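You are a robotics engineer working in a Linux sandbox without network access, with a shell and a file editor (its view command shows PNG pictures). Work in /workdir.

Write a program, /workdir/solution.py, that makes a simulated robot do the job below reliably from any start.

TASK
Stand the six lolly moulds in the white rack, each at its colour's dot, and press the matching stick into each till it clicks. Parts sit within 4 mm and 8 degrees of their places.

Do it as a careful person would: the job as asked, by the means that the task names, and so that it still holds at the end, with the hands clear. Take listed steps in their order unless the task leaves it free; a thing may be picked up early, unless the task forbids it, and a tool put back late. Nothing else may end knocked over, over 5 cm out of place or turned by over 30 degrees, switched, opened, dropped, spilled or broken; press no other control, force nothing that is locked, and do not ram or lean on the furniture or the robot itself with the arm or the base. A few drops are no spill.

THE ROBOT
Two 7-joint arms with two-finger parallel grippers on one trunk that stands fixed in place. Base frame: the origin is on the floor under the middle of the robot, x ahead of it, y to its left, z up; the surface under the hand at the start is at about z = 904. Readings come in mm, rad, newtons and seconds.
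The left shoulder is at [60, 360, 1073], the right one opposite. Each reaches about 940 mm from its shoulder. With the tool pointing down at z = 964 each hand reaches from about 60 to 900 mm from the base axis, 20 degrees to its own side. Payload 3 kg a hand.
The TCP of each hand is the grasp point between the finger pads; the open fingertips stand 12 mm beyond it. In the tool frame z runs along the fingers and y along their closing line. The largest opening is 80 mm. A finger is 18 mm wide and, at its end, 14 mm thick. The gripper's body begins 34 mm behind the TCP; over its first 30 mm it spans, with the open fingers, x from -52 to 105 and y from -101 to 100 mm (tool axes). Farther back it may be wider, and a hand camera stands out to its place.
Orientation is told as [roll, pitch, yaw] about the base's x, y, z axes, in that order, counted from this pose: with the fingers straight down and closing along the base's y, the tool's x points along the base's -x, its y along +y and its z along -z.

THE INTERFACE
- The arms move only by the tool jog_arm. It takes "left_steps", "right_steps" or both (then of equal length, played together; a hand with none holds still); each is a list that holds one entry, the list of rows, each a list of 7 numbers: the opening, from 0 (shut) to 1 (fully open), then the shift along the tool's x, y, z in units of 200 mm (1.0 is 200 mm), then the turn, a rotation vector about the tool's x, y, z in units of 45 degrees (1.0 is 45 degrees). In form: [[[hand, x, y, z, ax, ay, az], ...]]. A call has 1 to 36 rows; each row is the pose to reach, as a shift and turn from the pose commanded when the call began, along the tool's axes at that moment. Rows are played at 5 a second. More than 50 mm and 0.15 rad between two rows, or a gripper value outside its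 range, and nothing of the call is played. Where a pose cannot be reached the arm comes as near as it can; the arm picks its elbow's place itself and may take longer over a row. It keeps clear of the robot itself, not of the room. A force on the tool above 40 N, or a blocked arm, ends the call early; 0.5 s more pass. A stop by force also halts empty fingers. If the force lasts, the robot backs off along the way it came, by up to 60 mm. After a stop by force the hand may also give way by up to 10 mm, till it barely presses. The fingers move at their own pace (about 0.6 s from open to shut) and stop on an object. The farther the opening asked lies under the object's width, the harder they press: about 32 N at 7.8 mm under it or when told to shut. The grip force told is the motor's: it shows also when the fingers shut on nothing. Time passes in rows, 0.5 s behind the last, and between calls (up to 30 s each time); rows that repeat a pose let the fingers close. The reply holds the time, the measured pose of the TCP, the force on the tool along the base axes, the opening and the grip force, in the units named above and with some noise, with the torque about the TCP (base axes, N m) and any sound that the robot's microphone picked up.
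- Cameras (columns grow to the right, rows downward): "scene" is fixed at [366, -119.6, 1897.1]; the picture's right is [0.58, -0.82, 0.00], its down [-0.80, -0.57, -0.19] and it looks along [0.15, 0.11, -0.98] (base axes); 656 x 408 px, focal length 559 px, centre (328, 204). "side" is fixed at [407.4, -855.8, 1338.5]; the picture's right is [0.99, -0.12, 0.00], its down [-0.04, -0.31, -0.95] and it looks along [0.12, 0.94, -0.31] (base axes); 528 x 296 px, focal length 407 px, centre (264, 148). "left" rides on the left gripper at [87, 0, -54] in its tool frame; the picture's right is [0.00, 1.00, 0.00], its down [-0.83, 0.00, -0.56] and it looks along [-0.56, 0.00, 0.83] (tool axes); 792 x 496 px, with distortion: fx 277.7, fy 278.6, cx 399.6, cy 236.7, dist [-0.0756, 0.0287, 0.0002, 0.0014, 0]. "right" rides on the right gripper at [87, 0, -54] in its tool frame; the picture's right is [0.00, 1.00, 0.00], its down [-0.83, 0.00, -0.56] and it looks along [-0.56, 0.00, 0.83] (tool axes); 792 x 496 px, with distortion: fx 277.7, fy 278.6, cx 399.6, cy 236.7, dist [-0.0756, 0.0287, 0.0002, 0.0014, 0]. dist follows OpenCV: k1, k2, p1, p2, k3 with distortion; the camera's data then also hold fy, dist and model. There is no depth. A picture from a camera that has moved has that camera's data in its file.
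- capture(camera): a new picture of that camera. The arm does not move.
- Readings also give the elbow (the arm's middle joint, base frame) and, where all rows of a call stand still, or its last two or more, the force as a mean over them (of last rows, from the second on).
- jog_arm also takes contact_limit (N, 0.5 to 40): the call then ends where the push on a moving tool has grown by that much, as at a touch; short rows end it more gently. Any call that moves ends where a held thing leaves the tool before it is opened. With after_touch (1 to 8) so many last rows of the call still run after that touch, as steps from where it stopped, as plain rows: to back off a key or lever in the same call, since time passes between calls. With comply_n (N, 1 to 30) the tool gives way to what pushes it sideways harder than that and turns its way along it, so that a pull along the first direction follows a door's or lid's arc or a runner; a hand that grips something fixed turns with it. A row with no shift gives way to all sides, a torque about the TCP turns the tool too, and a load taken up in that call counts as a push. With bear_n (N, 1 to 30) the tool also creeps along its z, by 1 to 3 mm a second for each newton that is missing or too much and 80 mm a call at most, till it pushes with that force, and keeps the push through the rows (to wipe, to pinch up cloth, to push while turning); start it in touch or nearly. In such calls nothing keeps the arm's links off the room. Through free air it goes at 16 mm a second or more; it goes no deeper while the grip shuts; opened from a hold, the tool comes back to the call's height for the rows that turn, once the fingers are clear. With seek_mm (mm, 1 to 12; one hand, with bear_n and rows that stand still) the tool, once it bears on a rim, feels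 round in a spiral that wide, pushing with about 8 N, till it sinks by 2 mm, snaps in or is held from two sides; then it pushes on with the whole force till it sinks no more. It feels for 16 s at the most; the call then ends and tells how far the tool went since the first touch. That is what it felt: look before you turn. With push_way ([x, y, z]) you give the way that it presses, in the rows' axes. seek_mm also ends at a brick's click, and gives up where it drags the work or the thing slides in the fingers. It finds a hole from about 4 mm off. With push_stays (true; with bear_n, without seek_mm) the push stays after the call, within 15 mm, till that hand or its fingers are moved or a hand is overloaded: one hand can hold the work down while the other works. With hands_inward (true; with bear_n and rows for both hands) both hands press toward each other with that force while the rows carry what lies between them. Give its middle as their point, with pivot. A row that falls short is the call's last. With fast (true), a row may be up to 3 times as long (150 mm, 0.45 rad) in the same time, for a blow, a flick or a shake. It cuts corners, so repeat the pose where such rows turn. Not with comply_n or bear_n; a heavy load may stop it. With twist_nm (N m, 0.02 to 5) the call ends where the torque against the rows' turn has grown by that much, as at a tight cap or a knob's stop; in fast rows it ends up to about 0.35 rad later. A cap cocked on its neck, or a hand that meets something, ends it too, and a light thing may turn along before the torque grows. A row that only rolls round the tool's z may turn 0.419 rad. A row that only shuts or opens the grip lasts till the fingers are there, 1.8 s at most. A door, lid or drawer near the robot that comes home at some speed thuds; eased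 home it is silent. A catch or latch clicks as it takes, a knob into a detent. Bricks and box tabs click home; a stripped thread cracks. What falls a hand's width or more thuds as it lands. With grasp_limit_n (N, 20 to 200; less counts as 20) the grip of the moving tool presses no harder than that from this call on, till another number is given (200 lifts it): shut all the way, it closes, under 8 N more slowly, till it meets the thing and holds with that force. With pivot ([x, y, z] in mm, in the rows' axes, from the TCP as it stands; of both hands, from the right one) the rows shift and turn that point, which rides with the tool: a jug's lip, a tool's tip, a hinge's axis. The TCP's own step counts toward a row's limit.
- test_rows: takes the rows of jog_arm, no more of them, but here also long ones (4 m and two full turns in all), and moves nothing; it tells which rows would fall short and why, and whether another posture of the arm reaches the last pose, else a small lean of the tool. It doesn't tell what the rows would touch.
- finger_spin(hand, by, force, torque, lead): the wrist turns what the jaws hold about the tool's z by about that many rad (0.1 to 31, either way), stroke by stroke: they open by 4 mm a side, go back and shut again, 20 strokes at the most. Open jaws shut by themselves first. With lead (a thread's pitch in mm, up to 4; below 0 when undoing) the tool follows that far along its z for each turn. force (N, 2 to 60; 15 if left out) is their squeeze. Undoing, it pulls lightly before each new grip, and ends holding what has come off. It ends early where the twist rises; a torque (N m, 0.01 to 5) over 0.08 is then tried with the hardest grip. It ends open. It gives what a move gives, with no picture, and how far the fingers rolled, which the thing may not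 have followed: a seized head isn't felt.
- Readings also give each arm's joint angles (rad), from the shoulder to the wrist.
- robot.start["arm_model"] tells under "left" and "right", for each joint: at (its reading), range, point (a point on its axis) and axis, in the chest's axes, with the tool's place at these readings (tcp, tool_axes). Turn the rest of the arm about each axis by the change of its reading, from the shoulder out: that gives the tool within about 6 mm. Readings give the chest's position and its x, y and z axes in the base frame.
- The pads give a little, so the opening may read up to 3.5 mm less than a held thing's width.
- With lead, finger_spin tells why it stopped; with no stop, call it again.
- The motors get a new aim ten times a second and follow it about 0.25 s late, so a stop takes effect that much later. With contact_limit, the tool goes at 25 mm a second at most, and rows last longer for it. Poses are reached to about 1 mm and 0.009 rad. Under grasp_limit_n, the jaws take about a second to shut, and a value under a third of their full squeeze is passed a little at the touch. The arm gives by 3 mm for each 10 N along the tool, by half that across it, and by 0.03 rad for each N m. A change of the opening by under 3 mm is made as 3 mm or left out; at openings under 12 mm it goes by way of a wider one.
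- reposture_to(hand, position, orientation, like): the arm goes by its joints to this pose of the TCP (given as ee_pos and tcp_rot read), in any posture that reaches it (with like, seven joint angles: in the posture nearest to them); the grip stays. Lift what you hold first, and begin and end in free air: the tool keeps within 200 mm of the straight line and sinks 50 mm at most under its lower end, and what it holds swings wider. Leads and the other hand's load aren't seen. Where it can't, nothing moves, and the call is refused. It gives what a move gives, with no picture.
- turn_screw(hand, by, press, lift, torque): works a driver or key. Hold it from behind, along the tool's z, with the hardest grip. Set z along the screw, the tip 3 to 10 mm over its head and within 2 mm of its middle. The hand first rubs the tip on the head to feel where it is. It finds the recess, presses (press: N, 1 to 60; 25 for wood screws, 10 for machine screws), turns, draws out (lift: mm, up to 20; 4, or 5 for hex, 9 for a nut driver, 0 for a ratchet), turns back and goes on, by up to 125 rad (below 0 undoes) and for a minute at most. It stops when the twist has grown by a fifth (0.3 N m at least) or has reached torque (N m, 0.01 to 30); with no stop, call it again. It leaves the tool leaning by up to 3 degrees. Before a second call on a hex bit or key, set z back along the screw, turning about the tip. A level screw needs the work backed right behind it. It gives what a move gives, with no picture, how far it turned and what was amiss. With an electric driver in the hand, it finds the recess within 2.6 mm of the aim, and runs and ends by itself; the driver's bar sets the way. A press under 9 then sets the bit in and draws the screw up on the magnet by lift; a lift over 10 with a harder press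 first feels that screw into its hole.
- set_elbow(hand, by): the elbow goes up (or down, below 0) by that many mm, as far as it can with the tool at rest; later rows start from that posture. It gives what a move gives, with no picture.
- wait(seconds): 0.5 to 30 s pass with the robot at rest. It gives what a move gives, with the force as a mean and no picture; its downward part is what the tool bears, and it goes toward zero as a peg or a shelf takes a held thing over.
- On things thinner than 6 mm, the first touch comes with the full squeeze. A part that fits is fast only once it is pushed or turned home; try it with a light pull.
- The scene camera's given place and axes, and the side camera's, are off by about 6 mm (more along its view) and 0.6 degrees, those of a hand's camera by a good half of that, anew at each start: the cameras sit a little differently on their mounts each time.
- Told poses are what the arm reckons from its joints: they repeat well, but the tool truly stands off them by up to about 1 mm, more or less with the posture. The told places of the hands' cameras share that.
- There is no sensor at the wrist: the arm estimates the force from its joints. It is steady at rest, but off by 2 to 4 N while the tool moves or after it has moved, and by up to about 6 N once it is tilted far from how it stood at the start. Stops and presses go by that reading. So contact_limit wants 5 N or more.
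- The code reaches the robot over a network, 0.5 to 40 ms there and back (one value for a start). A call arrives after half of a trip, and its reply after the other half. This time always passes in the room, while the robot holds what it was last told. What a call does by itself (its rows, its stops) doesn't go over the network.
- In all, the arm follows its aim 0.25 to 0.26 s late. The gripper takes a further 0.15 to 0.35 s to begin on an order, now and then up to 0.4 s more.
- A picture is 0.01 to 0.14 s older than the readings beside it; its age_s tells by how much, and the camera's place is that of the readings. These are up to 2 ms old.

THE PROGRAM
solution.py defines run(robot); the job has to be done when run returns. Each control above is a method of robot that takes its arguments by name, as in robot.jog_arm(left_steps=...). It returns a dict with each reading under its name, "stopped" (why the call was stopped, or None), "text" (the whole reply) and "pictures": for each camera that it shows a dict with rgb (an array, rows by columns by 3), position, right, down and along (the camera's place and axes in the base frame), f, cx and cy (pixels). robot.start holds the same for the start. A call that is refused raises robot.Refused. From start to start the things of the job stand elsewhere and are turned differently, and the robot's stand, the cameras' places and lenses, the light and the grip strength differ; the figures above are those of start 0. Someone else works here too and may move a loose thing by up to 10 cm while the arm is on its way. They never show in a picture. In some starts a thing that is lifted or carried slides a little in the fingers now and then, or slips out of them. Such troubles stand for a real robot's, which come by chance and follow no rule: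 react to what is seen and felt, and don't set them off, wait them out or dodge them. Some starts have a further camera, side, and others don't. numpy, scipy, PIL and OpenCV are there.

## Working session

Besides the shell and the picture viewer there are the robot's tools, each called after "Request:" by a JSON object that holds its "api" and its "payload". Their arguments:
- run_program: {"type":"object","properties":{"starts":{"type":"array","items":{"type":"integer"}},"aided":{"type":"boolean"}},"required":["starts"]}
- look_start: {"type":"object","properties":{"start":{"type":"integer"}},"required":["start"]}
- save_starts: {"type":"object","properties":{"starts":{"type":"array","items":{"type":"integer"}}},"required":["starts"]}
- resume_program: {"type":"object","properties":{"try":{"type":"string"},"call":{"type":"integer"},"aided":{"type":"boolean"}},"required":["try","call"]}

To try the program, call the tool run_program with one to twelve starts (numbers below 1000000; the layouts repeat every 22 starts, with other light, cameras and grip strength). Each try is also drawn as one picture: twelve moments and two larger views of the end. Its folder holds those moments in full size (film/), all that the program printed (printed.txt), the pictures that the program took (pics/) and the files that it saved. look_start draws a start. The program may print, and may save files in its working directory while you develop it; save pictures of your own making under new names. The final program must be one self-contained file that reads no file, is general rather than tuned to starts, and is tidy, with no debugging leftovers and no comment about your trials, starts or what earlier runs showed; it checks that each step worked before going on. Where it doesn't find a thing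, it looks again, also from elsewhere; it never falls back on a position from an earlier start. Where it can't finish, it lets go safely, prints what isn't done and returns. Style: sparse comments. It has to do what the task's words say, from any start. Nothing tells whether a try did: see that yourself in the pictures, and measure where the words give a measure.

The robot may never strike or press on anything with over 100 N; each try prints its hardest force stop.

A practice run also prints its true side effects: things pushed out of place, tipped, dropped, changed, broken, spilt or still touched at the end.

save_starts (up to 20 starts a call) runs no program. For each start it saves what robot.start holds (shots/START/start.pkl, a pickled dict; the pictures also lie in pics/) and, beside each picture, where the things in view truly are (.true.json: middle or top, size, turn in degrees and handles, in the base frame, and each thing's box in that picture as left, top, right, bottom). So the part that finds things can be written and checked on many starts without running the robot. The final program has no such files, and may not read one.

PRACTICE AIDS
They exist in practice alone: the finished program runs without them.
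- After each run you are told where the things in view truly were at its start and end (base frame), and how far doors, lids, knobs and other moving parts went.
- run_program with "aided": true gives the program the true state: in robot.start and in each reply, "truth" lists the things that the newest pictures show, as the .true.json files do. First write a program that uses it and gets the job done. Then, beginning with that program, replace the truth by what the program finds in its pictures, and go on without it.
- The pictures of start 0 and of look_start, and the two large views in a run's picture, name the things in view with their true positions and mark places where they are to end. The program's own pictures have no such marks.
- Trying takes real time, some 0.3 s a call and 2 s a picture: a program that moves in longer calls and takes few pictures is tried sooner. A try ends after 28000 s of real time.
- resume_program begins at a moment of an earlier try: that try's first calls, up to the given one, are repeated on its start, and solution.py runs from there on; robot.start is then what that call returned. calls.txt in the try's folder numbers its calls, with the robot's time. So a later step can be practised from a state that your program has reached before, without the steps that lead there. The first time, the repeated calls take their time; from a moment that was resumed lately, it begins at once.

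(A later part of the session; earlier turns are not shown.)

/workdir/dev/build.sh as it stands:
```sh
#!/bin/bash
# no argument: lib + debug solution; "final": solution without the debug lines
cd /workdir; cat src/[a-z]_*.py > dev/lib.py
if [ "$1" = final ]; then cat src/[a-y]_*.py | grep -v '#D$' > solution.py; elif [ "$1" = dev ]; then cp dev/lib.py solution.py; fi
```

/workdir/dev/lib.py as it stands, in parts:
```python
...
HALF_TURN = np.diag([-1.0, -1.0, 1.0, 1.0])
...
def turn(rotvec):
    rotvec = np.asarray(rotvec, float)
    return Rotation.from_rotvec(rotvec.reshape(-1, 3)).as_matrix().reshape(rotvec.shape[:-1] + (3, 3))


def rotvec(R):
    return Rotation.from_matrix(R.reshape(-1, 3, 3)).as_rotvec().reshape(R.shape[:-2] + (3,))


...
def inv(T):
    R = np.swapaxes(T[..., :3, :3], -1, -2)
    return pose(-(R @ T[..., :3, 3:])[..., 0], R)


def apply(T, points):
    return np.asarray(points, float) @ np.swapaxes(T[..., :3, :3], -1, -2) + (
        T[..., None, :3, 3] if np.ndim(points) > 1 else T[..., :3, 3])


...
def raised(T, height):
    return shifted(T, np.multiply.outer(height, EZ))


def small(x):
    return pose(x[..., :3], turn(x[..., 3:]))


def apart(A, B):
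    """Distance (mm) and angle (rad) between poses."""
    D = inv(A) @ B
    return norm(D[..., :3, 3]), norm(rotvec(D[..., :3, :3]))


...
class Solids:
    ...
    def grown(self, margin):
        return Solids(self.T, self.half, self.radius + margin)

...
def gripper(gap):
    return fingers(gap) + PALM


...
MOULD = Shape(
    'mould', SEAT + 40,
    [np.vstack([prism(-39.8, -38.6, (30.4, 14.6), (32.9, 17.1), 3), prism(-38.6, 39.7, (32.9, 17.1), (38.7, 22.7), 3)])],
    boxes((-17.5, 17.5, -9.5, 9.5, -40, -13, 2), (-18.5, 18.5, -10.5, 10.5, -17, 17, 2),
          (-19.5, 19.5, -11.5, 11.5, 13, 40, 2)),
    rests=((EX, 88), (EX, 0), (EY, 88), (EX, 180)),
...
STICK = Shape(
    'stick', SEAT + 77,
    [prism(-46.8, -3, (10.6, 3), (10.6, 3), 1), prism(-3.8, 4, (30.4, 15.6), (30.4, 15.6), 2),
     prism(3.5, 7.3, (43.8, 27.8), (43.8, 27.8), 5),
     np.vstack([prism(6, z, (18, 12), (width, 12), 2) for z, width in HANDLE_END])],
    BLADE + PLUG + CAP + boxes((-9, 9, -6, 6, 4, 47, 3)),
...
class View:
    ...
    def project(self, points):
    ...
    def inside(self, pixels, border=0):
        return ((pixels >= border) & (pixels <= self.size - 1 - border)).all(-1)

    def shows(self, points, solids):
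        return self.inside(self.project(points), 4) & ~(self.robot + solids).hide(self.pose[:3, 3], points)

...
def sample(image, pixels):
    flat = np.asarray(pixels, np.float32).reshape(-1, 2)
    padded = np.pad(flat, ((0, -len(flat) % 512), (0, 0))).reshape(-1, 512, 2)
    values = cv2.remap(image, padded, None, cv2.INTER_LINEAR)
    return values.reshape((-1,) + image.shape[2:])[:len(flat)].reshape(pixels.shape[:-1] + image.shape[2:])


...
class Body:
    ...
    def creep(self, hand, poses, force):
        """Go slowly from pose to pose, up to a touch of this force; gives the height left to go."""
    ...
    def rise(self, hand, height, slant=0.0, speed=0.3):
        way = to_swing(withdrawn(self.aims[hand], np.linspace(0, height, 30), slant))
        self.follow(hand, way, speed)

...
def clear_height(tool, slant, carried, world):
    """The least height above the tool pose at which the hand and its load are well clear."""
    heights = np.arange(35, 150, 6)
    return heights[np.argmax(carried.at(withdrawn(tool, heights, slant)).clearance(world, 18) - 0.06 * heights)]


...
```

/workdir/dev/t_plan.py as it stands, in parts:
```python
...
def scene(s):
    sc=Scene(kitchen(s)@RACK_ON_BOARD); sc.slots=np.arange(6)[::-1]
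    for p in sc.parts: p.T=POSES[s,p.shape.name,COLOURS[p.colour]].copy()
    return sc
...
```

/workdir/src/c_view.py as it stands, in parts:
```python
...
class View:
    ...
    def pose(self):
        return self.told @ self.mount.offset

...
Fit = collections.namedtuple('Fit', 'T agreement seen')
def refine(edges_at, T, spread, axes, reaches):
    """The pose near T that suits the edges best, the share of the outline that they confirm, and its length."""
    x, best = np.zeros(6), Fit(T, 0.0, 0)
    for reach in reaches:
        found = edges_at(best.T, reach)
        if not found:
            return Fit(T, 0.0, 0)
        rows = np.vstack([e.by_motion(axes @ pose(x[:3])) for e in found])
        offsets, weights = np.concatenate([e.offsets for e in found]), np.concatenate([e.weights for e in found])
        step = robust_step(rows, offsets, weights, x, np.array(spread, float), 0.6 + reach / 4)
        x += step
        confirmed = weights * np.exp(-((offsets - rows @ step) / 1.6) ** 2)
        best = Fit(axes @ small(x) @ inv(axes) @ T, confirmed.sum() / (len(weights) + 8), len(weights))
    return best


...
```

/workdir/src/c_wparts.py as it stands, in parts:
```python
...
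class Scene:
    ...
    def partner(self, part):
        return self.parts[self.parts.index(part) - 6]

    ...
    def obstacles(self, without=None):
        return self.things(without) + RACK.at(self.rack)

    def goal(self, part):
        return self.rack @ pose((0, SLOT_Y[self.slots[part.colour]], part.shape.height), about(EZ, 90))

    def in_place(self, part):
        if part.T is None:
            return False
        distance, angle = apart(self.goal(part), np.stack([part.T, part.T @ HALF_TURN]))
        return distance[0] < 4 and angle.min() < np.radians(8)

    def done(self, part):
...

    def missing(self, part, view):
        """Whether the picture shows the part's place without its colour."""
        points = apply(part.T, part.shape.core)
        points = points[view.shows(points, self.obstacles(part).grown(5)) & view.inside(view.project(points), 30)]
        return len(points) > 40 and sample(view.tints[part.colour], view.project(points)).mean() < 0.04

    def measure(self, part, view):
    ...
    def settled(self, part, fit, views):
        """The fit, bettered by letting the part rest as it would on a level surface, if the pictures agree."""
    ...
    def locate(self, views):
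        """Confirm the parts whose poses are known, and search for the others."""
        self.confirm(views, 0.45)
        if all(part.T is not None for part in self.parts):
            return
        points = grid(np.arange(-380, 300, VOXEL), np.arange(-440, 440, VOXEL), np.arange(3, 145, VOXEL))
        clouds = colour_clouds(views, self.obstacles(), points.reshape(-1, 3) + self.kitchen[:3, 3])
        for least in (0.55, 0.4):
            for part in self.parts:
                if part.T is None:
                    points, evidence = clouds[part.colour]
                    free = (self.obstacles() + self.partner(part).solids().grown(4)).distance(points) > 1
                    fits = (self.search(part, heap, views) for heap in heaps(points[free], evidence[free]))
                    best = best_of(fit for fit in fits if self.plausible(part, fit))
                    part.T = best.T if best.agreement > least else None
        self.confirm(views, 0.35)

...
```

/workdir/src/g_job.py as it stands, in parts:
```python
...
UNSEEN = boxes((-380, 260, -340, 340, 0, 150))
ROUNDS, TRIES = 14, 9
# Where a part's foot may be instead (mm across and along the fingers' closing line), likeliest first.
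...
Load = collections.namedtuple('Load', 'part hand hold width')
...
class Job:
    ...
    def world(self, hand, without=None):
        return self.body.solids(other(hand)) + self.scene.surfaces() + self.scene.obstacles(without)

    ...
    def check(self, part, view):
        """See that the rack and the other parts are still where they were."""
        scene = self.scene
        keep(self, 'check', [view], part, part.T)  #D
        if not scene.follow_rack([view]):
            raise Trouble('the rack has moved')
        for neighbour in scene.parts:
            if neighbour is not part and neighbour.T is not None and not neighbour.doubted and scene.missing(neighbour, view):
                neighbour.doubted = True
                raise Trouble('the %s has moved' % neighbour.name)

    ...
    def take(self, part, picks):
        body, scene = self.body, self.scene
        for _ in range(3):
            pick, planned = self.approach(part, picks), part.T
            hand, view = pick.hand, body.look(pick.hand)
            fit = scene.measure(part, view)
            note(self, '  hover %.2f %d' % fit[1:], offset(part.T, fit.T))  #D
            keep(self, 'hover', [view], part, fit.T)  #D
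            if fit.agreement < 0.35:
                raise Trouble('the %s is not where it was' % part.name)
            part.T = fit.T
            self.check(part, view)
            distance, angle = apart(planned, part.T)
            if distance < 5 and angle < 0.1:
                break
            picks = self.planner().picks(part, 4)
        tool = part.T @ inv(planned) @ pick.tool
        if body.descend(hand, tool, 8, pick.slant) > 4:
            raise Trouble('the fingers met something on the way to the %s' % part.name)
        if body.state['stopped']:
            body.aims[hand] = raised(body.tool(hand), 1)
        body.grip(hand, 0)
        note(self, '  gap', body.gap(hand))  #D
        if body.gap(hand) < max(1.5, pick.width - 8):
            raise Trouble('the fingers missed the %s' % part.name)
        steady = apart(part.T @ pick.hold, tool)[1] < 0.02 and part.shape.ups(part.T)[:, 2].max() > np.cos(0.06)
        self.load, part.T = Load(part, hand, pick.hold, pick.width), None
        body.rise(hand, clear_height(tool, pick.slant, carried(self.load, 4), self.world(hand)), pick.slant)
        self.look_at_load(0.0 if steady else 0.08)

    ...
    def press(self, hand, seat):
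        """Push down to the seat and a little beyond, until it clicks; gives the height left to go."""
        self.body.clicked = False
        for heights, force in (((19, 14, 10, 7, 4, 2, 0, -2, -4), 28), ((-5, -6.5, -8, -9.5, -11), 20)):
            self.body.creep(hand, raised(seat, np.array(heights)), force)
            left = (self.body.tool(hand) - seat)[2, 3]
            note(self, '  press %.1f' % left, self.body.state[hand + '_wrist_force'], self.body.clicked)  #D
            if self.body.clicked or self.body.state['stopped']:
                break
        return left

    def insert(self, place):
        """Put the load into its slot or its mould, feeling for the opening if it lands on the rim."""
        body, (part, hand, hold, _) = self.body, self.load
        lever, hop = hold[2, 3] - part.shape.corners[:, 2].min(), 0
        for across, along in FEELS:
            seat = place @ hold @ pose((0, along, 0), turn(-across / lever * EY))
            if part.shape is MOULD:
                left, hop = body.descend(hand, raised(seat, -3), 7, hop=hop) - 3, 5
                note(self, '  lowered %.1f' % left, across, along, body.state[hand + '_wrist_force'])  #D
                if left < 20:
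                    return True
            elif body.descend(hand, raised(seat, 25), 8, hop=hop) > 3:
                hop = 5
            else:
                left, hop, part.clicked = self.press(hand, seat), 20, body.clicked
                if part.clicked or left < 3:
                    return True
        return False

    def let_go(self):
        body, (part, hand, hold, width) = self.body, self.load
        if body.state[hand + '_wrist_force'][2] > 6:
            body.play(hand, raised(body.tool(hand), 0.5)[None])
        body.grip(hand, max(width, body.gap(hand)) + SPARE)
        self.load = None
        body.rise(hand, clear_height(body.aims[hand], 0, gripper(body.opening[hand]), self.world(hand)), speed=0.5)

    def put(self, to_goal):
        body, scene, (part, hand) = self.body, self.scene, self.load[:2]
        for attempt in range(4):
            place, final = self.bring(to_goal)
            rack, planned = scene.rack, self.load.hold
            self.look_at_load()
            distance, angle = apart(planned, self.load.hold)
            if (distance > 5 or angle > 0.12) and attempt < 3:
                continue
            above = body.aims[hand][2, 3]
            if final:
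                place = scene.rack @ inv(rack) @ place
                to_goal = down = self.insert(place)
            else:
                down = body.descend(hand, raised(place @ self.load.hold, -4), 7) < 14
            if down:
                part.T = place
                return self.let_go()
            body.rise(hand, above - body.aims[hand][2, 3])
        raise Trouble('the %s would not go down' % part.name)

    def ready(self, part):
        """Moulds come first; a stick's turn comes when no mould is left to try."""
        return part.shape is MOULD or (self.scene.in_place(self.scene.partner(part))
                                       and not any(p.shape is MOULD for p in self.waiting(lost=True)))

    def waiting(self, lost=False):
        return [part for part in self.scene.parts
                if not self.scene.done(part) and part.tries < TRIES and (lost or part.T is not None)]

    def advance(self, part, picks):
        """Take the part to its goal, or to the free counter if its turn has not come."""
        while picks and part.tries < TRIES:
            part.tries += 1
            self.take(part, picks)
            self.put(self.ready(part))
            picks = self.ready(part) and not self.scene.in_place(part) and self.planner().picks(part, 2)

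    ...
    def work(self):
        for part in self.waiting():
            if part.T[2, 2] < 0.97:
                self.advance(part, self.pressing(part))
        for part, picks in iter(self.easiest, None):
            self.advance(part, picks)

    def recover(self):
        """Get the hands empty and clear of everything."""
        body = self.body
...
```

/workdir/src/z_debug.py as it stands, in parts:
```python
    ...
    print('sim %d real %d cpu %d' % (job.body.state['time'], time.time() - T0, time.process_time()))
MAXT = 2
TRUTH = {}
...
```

View /workdir/runs/012_start10/film.png

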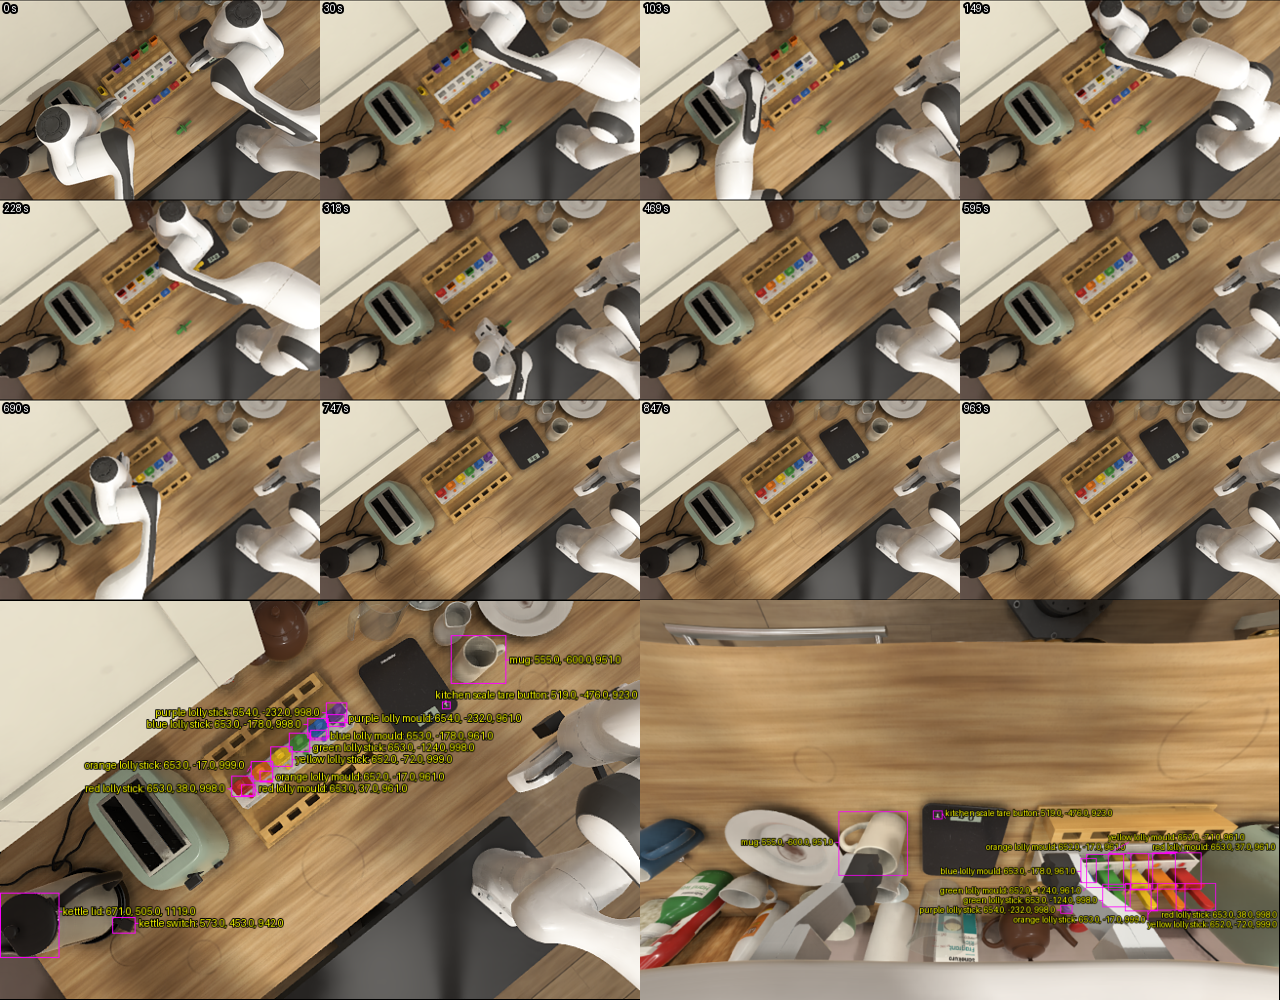

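```bash
cd /workdir && python3 - <<'E'
import re
def sub(f,a,b,n=1):
    s=open(f).read(); assert s.count(a)==n,(f,a,s.count(a)); open(f,'w').write(s.replace(a,b))
sub('src/c_view.py',"""        best = Fit(axes @ small(x) @ inv(axes) @ T, confirmed.sum() / (len(weights) + 8), len(weights))
""","""        moved = axes @ small(x) @ inv(axes) @ T
        best = Fit(pose(moved[:3, 3], turn(rotvec(moved[:3, :3]))), confirmed.sum() / (len(weights) + 8), len(weights))
""")
sub('src/c_wparts.py',"""    def in_place(self, part):
        if part.T is None:
            return False
        distance, angle = apart(self.goal(part), np.stack([part.T, part.T @ HALF_TURN]))
        return distance[0] < 4 and angle.min() < np.radians(8)
""","""    def in_place(self, part, slack=1.0):
        if part.T is None:
            return False
        distance, angle = apart(self.goal(part), np.stack([part.T, part.T @ HALF_TURN]))
        return distance[0] < 4 * slack and angle.min() < np.radians(8) * slack
""")
sub('src/c_wparts.py',"""        for part in self.parts:
            if part.T is not None:
                fit = self.settled(part, self.fit(part, part.T, views, (8, 8, 8, 0.2, 0.2, 0.2)), views)
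                part.T = fit.T if fit.agreement > least else None
""","""        for part in self.parts[::-1]:
            if part.shape is MOULD and self.in_place(self.partner(part), 3):
                part.T = self.goal(part)    # hidden under the stick that it bears
            elif part.T is not None:
                fit = self.settled(part, self.fit(part, part.T, views, (8, 8, 8, 0.2, 0.2, 0.2)), views)
                part.T = fit.T if fit.agreement > least else None
                if (part.clicked or part.shape is MOULD) and self.in_place(part, 1.5):
                    part.T = self.goal(part)
""")
sub('src/g_job.py',"""        self.load, part.T = Load(part, hand, pick.hold, pick.width), None
        body.rise(""","""        sunk, seat = part.shape is STICK and scene.in_place(part, 3), raised(tool, (scene.goal(part) - part.T)[2, 3])
        self.load, part.T = Load(part, hand, pick.hold, pick.width), None
        part.clicked = sunk and self.press(hand, seat) < 3
        if part.clicked:
            return self.let_go(scene.goal(part))
        body.rise(""")
sub('src/g_job.py',"""        for heights, force in (((19, 14, 10, 7, 4, 2, 0, -2, -4), 28), ((-5, -6.5, -8, -9.5, -11), 20)):
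            self.body.creep(hand, raised(seat, np.array(heights)), force)
""","""        for heights, force in (((19, 14, 10, 7, 4, 2, 0, -2, -4), 28), ((-5, -6.5, -8, -9.5, -11), 20)):
            heights = np.minimum(heights, (self.body.aims[hand] - seat)[2, 3])
            self.body.creep(hand, raised(seat, np.unique(heights)[::-1]), force)
""")
sub('src/g_job.py',"""                left, hop, part.clicked = self.press(hand, seat), 20, body.clicked
                if part.clicked or left < 3:
                    return True
""","""                left, hop = self.press(hand, seat), 20
                if body.clicked or left < 3:
                    return True
""")
sub('src/g_job.py',"""    def let_go(self):
        body, (part, hand, hold, width) = self.body, self.load
        if""","""    def let_go(self, place):
        body, (part, hand, hold, width) = self.body, self.load
        if""")
sub('src/g_job.py',"""        self.load = None
        body.rise(hand, clear_height(body.aims[hand], 0, gripper(body.opening[hand]), self.world(hand)), speed=0.5)
""","""        self.load, part.T = None, place
        part.clicked |= body.clicked and self.scene.in_place(part)
        body.rise(hand, clear_height(body.aims[hand], 0, gripper(body.opening[hand]), self.world(hand)), speed=0.5)
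""")
sub('src/g_job.py',"""                part.T = place
                return self.let_go()
""","""                return self.let_go(place)
""")
sub('src/g_job.py',"""                self.let_go()
            elif""","""                self.let_go(None)
            elif""")
sub('src/g_job.py',"""            self.put(self.ready(part))
            picks""","""            if self.load:
                self.put(self.ready(part))
            picks""")
sub('src/g_job.py',"""        for part, picks in iter(self.easiest, None):
            self.advance(part, picks)
""","""        for part, picks in iter(self.easiest, None):
            self.advance(part, picks)
        for part in filter(self.ready, self.waiting()):
            part.tries += 2
""")
sub('src/g_job.py',"ROUNDS, TRIES = 14, 9","ROUNDS, TRIES = 30, 10")
sub('src/z_debug.py',"MAXT = 2","MAXT = 8")
E
grep -n "clicked" src/*.py | cut -c1-170; cat dev/t_plan.py dev/t_why.py dev/fake.py | cut -c1-220
```

```text
src/c_wparts.py:89:        self.T, self.clicked, self.doubted, self.tries = None, False, False, 0
src/c_wparts.py:124:        return self.in_place(part) and (part.shape is MOULD or part.clicked)
src/c_wparts.py:243:                if (part.clicked or part.shape is MOULD) and self.in_place(part, 1.5):
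src/e_motion.py:43:        self.random, self.clicked = np.random.default_rng(0), False
src/e_motion.py:80:            self.clicked |= any(sound in str(self.state.get('heard')) for sound in ('click', 'snap'))
src/g_job.py:169:        part.clicked = sunk and self.press(hand, seat) < 3
src/g_job.py:170:        if part.clicked:
src/g_job.py:187:        self.body.clicked = False
src/g_job.py:192:            note(self, '  press %.1f' % left, self.body.state[hand + '_wrist_force'], self.body.clicked)  #D
src/g_job.py:193:            if self.body.clicked or self.body.state['stopped']:
src/g_job.py:212:                if body.clicked or left < 3:
src/g_job.py:222:        part.clicked |= body.clicked and self.scene.in_place(part)
import sys; sys.path.insert(0,'/workdir/dev')
from data import *
np.set_printoptions(linewidth=200,suppress=True,precision=1)
POSES=pickle.load(open('/workdir/dev/poses.pkl','rb'))
def scene(s):
    sc=Scene(kitchen(s)@RACK_ON_BOARD); sc.slots=np.arange(6)[::-1]
    for p in sc.parts: p.T=POSES[s,p.shape.name,COLOURS[p.colour]].copy()
    return sc
def desc(T): 
    s=to_swing(T); return 'tilt %.0f yaw %.0f'%(np.degrees(norm(s[3:5])),np.degrees(s[5]))
if __name__=='__main__':
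  for s in map(int,sys.argv[1:]):
    b=Body(fake.Fake(s)); sc0=scene(s)
    for i,p0 in enumerate(sc0.parts):
        if p0.T[2,2]>.99: continue
        out=[]
        for mode in ('empty','full'):
            sc=scene(s); p=sc.parts[i]
            for q in sc.parts:
                if q is p: continue
                easy=q.T[2,2]>.99
                if mode=='empty' and easy and q.shape is p.shape: q.T=None
                if mode=='full' and (easy and q.shape is p.shape or q.shape is MOULD): q.T=sc.goal(q)
            P=Planner(sc,b.arms,b.random); o=P.picks(p,4)
            if not o: out.append('STUCK'); continue
            k=o[0]; ex=k.cost-P.onward(p)[0].min()
            sk=np.degrees(rotvec((inv(p.T@k.hold)@k.tool)[:3,:3]))[[2,0]].round()
            cl=gripper(k.opening).at(k.tool).clearance(sc.obstacles(p),12)
            out.append('%.0f %s %s %s w%.0f %s cl %.0f'%(ex,k.hand[0],desc(k.tool),k.hold[:3,3].round().astype(int),k.width,sk.astype(int) if sk.any() else '',cl) if ex>8 else '%.0f'%ex)
        if any(len(x)>2 for x in out): print(s,p.name,' | '.join(out),flush=True)
import sys; sys.path.insert(0,'/workdir/dev')
from t_plan import *
NN='toast lever knob kettle jug jughandle mug timer teapot spout teahandle packet wall cupb shelf shelf2'.split()
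def why(b,sc,p,n=3):
    G=p.shape.holds; SK=np.vstack([[0,0],SKEWS]); ang=np.radians(np.abs(SK))[:,None,None]
    tools=p.T@twins(G.poses)@pose(R=about(EZ,SK[:,0])@about(EX,SK[:,1]))[:,None,None]; sh=tools.shape[:3]
    op=np.broadcast_to(np.minimum(G.widths/np.cos(ang).prod(-1)+18*np.tan(ang).sum(-1)+SPARE,80),sh).ravel(); tools=tools.reshape(-1,4,4)
    tilt=np.degrees(np.arccos(np.clip(-tools[:,2,2],-1,1))); L=np.flatnonzero(tilt<80)
    low=gripper(op[L]).at(tools[L]).clearance(sc.surfaces(),9); L=L[low>0]; low=low[low>0]; c=gripper(op[L]).at(tools[L]).clearance(sc.obstacles(p),9)>-12; L=L[c]; low=low[c]; c=gripper(op[L]).at(tools[L]).clearance(p.so
    N=NEIGHBOURS.at(sc.kitchen); H=HOLDERS.at(sc.kitchen)
    obs={NN[i]:Solids(N.T[i:i+1],N.half[i:i+1],N.radius[i:i+1]) for i in range(len(NN))}
    obs.update({n:Solids(H.T[i:i+1],H.half[i:i+1],H.radius[i:i+1]) for i,n in enumerate(('sholder','mholder'))}); obs['rack']=RACK.at(sc.rack)
    obs.update({q.name:q.solids() for q in sc.parts if q is not p})
    hand=gripper(op[L,None]).at(raised(tools[L,None],np.array([0,14,32,55,80])))
    R=np.array([hand.clearance(o,12).min(1) for o in obs.values()]); names=list(obs)
    arm=[]
    for h in HANDS:
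        a=b.arms[h]; q=a.reach(raised(tools[L],80),a.rest)[0]; j,st=a.track(q,raised(tools[L,None],np.array([80,40,0])))
        arm.append(np.c_[st.max(1),a.solids(j[:,::2]).clearance(sc.surfaces()+sc.obstacles(p),25).min(1)])
    arm=np.array(arm); ok=(np.isfinite(arm[...,0])&(arm[...,1]>3)).any(0)
    score=np.minimum(R.min(0),low*5)-.01*np.abs(SK[np.unravel_index(L,sh)[0]]).sum(1)
    print(p.name,np.round(p.T[:3,3]-sc.kitchen[:3,3]),'axis',p.T[:3,2].round(2))
    for sel in (ok,~ok):
      for i in [i for i in np.argsort(-score) if sel[i]][:2]:
        o=np.argsort(R[:,i])[:2]; sk,_,k=np.unravel_index(L[i],sh)
        print('    ',desc(tools[L[i]]),G.poses[k,:3,3],SK[sk],G.widths[k],'low %.1f'%low[i],*['%s %.0f'%(names[j],R[j,i]) for j in o],'arm',arm[:,i].ravel())
if __name__=='__main__':
  for a in sys.argv[1:]:
    s,kind,col=a.split(','); s=int(s); b=Body(fake.Fake(s)); sc=scene(s); p=[q for q in sc.parts if q.name==col+' '+kind][0]
    for q in sc.parts:
        rel=apply(inv(sc.kitchen),q.T[:3,3])
        if q is not p and (q.shape is MOULD and (kind=='stick' or q.T[2,2]>.99) or kind=='stick' and q.T[2,2]>.99): q.T=sc.goal(q)
    print(s,end=' '); why(b,sc,p)
"""Kinematic stand-in for the robot (no physics)."""
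import sys,pickle,numpy as np
sys.path.insert(0,'/workdir/dev')
import lib as L
from scipy.spatial.transform import Rotation
class Fake:
    class Refused(Exception): pass
    def __init__(s,n):
        s.start=pickle.load(open(f'/workdir/shots/{n}/start.pkl','rb')); s.state=dict(s.start)
        chest=L.pose(s.start['chest position'],np.transpose(s.start['chest axes']))
        s.arms={h:L.Arm(s.start['arm_model'][h],chest) for h in L.HANDS}
        s.q={h:np.array(s.start[h+'_joint angles']) for h in L.HANDS}; s.t=0; s.calls=0
    def jog_arm(s,left_steps=None,right_steps=None,**kw):
        for h,rows in (('left',left_steps),('right',right_steps)):
            if rows is None: continue
            rows=np.array(rows[0]); assert 1<=len(rows)<=36
            a=s.arms[h]; T0=a.forward(s.q[h])
            P=T0@L.pose(rows[:,1:4]*200,L.turn(rows[:,4:]*np.pi/4))
            PP=np.concatenate([T0[None],P]); d,w=L.apart(PP[:-1],PP[1:]); assert d.max()<50 and w.max()<.15,(d,w)
            fine=np.concatenate([L.blend(A,B,[.5,1]) for A,B in zip(PP[:-1],PP[1:])])
            q,c=a.track(s.q[h],fine); s.q[h]=q[-1]; T=a.forward(q[-1])
            s.state[h+'_ee_pos']=T[:3,3].tolist(); s.state[h+'_tcp_rot']=Rotation.from_matrix(T[:3,:3]@L.TOOL_DOWN).as_euler('xyz').tolist()
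            s.state[h+'_joint angles']=q[-1].tolist(); s.state[h+'_finger_gap']=rows[-1,0]*80
            s.t+=len(rows)*.2+.5; s.calls+=1
        s.state['time']=s.t; s.state['stopped']=None
        return dict(s.state)
    def capture(s,camera): return {'pictures':{camera:s.start['pictures'][camera]}}
```

```bash
cd /workdir && cat > dev/sub.py <<'E'
def sub(f,a,b,n=1):
    f='/workdir/src/'+f
    s=open(f).read(); assert s.count(a)==n,(f,a,s.count(a)); open(f,'w').write(s.replace(a,b))
E
python3 - <<'E'
import sys; sys.path.insert(0,'dev')
from sub import sub
sub('c_wparts.py',"""            if part.shape is MOULD and self.in_place(self.partner(part), 3):
                part.T = self.goal(part)    # hidden under the stick that it bears
""","""            part.clicked = part.clicked and not self.missing(part, views)
            if part.clicked or (part.shape is MOULD and self.in_place(self.partner(part), 3)):
                part.T = self.goal(part)
""")
sub('c_wparts.py',"if (part.clicked or part.shape is MOULD) and self.in_place(part, 1.5):","if part.shape is MOULD and self.in_place(part, 1.5):")
sub('c_wparts.py','''    def missing(self, part, view):
        """Whether the picture shows the part's place without its colour."""
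        points = apply(part.T, part.shape.core)
        points = points[view.shows(points, self.obstacles(part).grown(5)) & view.inside(view.project(points), 30)]
        return len(points) > 40 and sample(view.tints[part.colour], view.project(points)).mean() < 0.04
''','''    def missing(self, part, views):
        """Whether the pictures show the part's place without its colour."""
        points, solids, tints = apply(part.T, part.shape.core), self.obstacles(part).grown(5), []
        for view in views:
            pixels = view.project(points)
            tints.extend(sample(view.tints[part.colour], pixels)[view.shows(points, solids) & view.inside(pixels, 30)])
        return len(tints) > 40 and np.mean(tints) < 0.04
''')
sub('g_job.py',"scene.missing(neighbour, view)","scene.missing(neighbour, [view])")
sub('g_job.py',"part.clicked |= body.clicked and self.scene.in_place(part)","part.clicked |= part.shape is STICK and body.clicked and self.scene.in_place(part)")
E
bash dev/build.sh && bash dev/build.sh dev && python3 -c "import solution"
```

```text
(no output)
```

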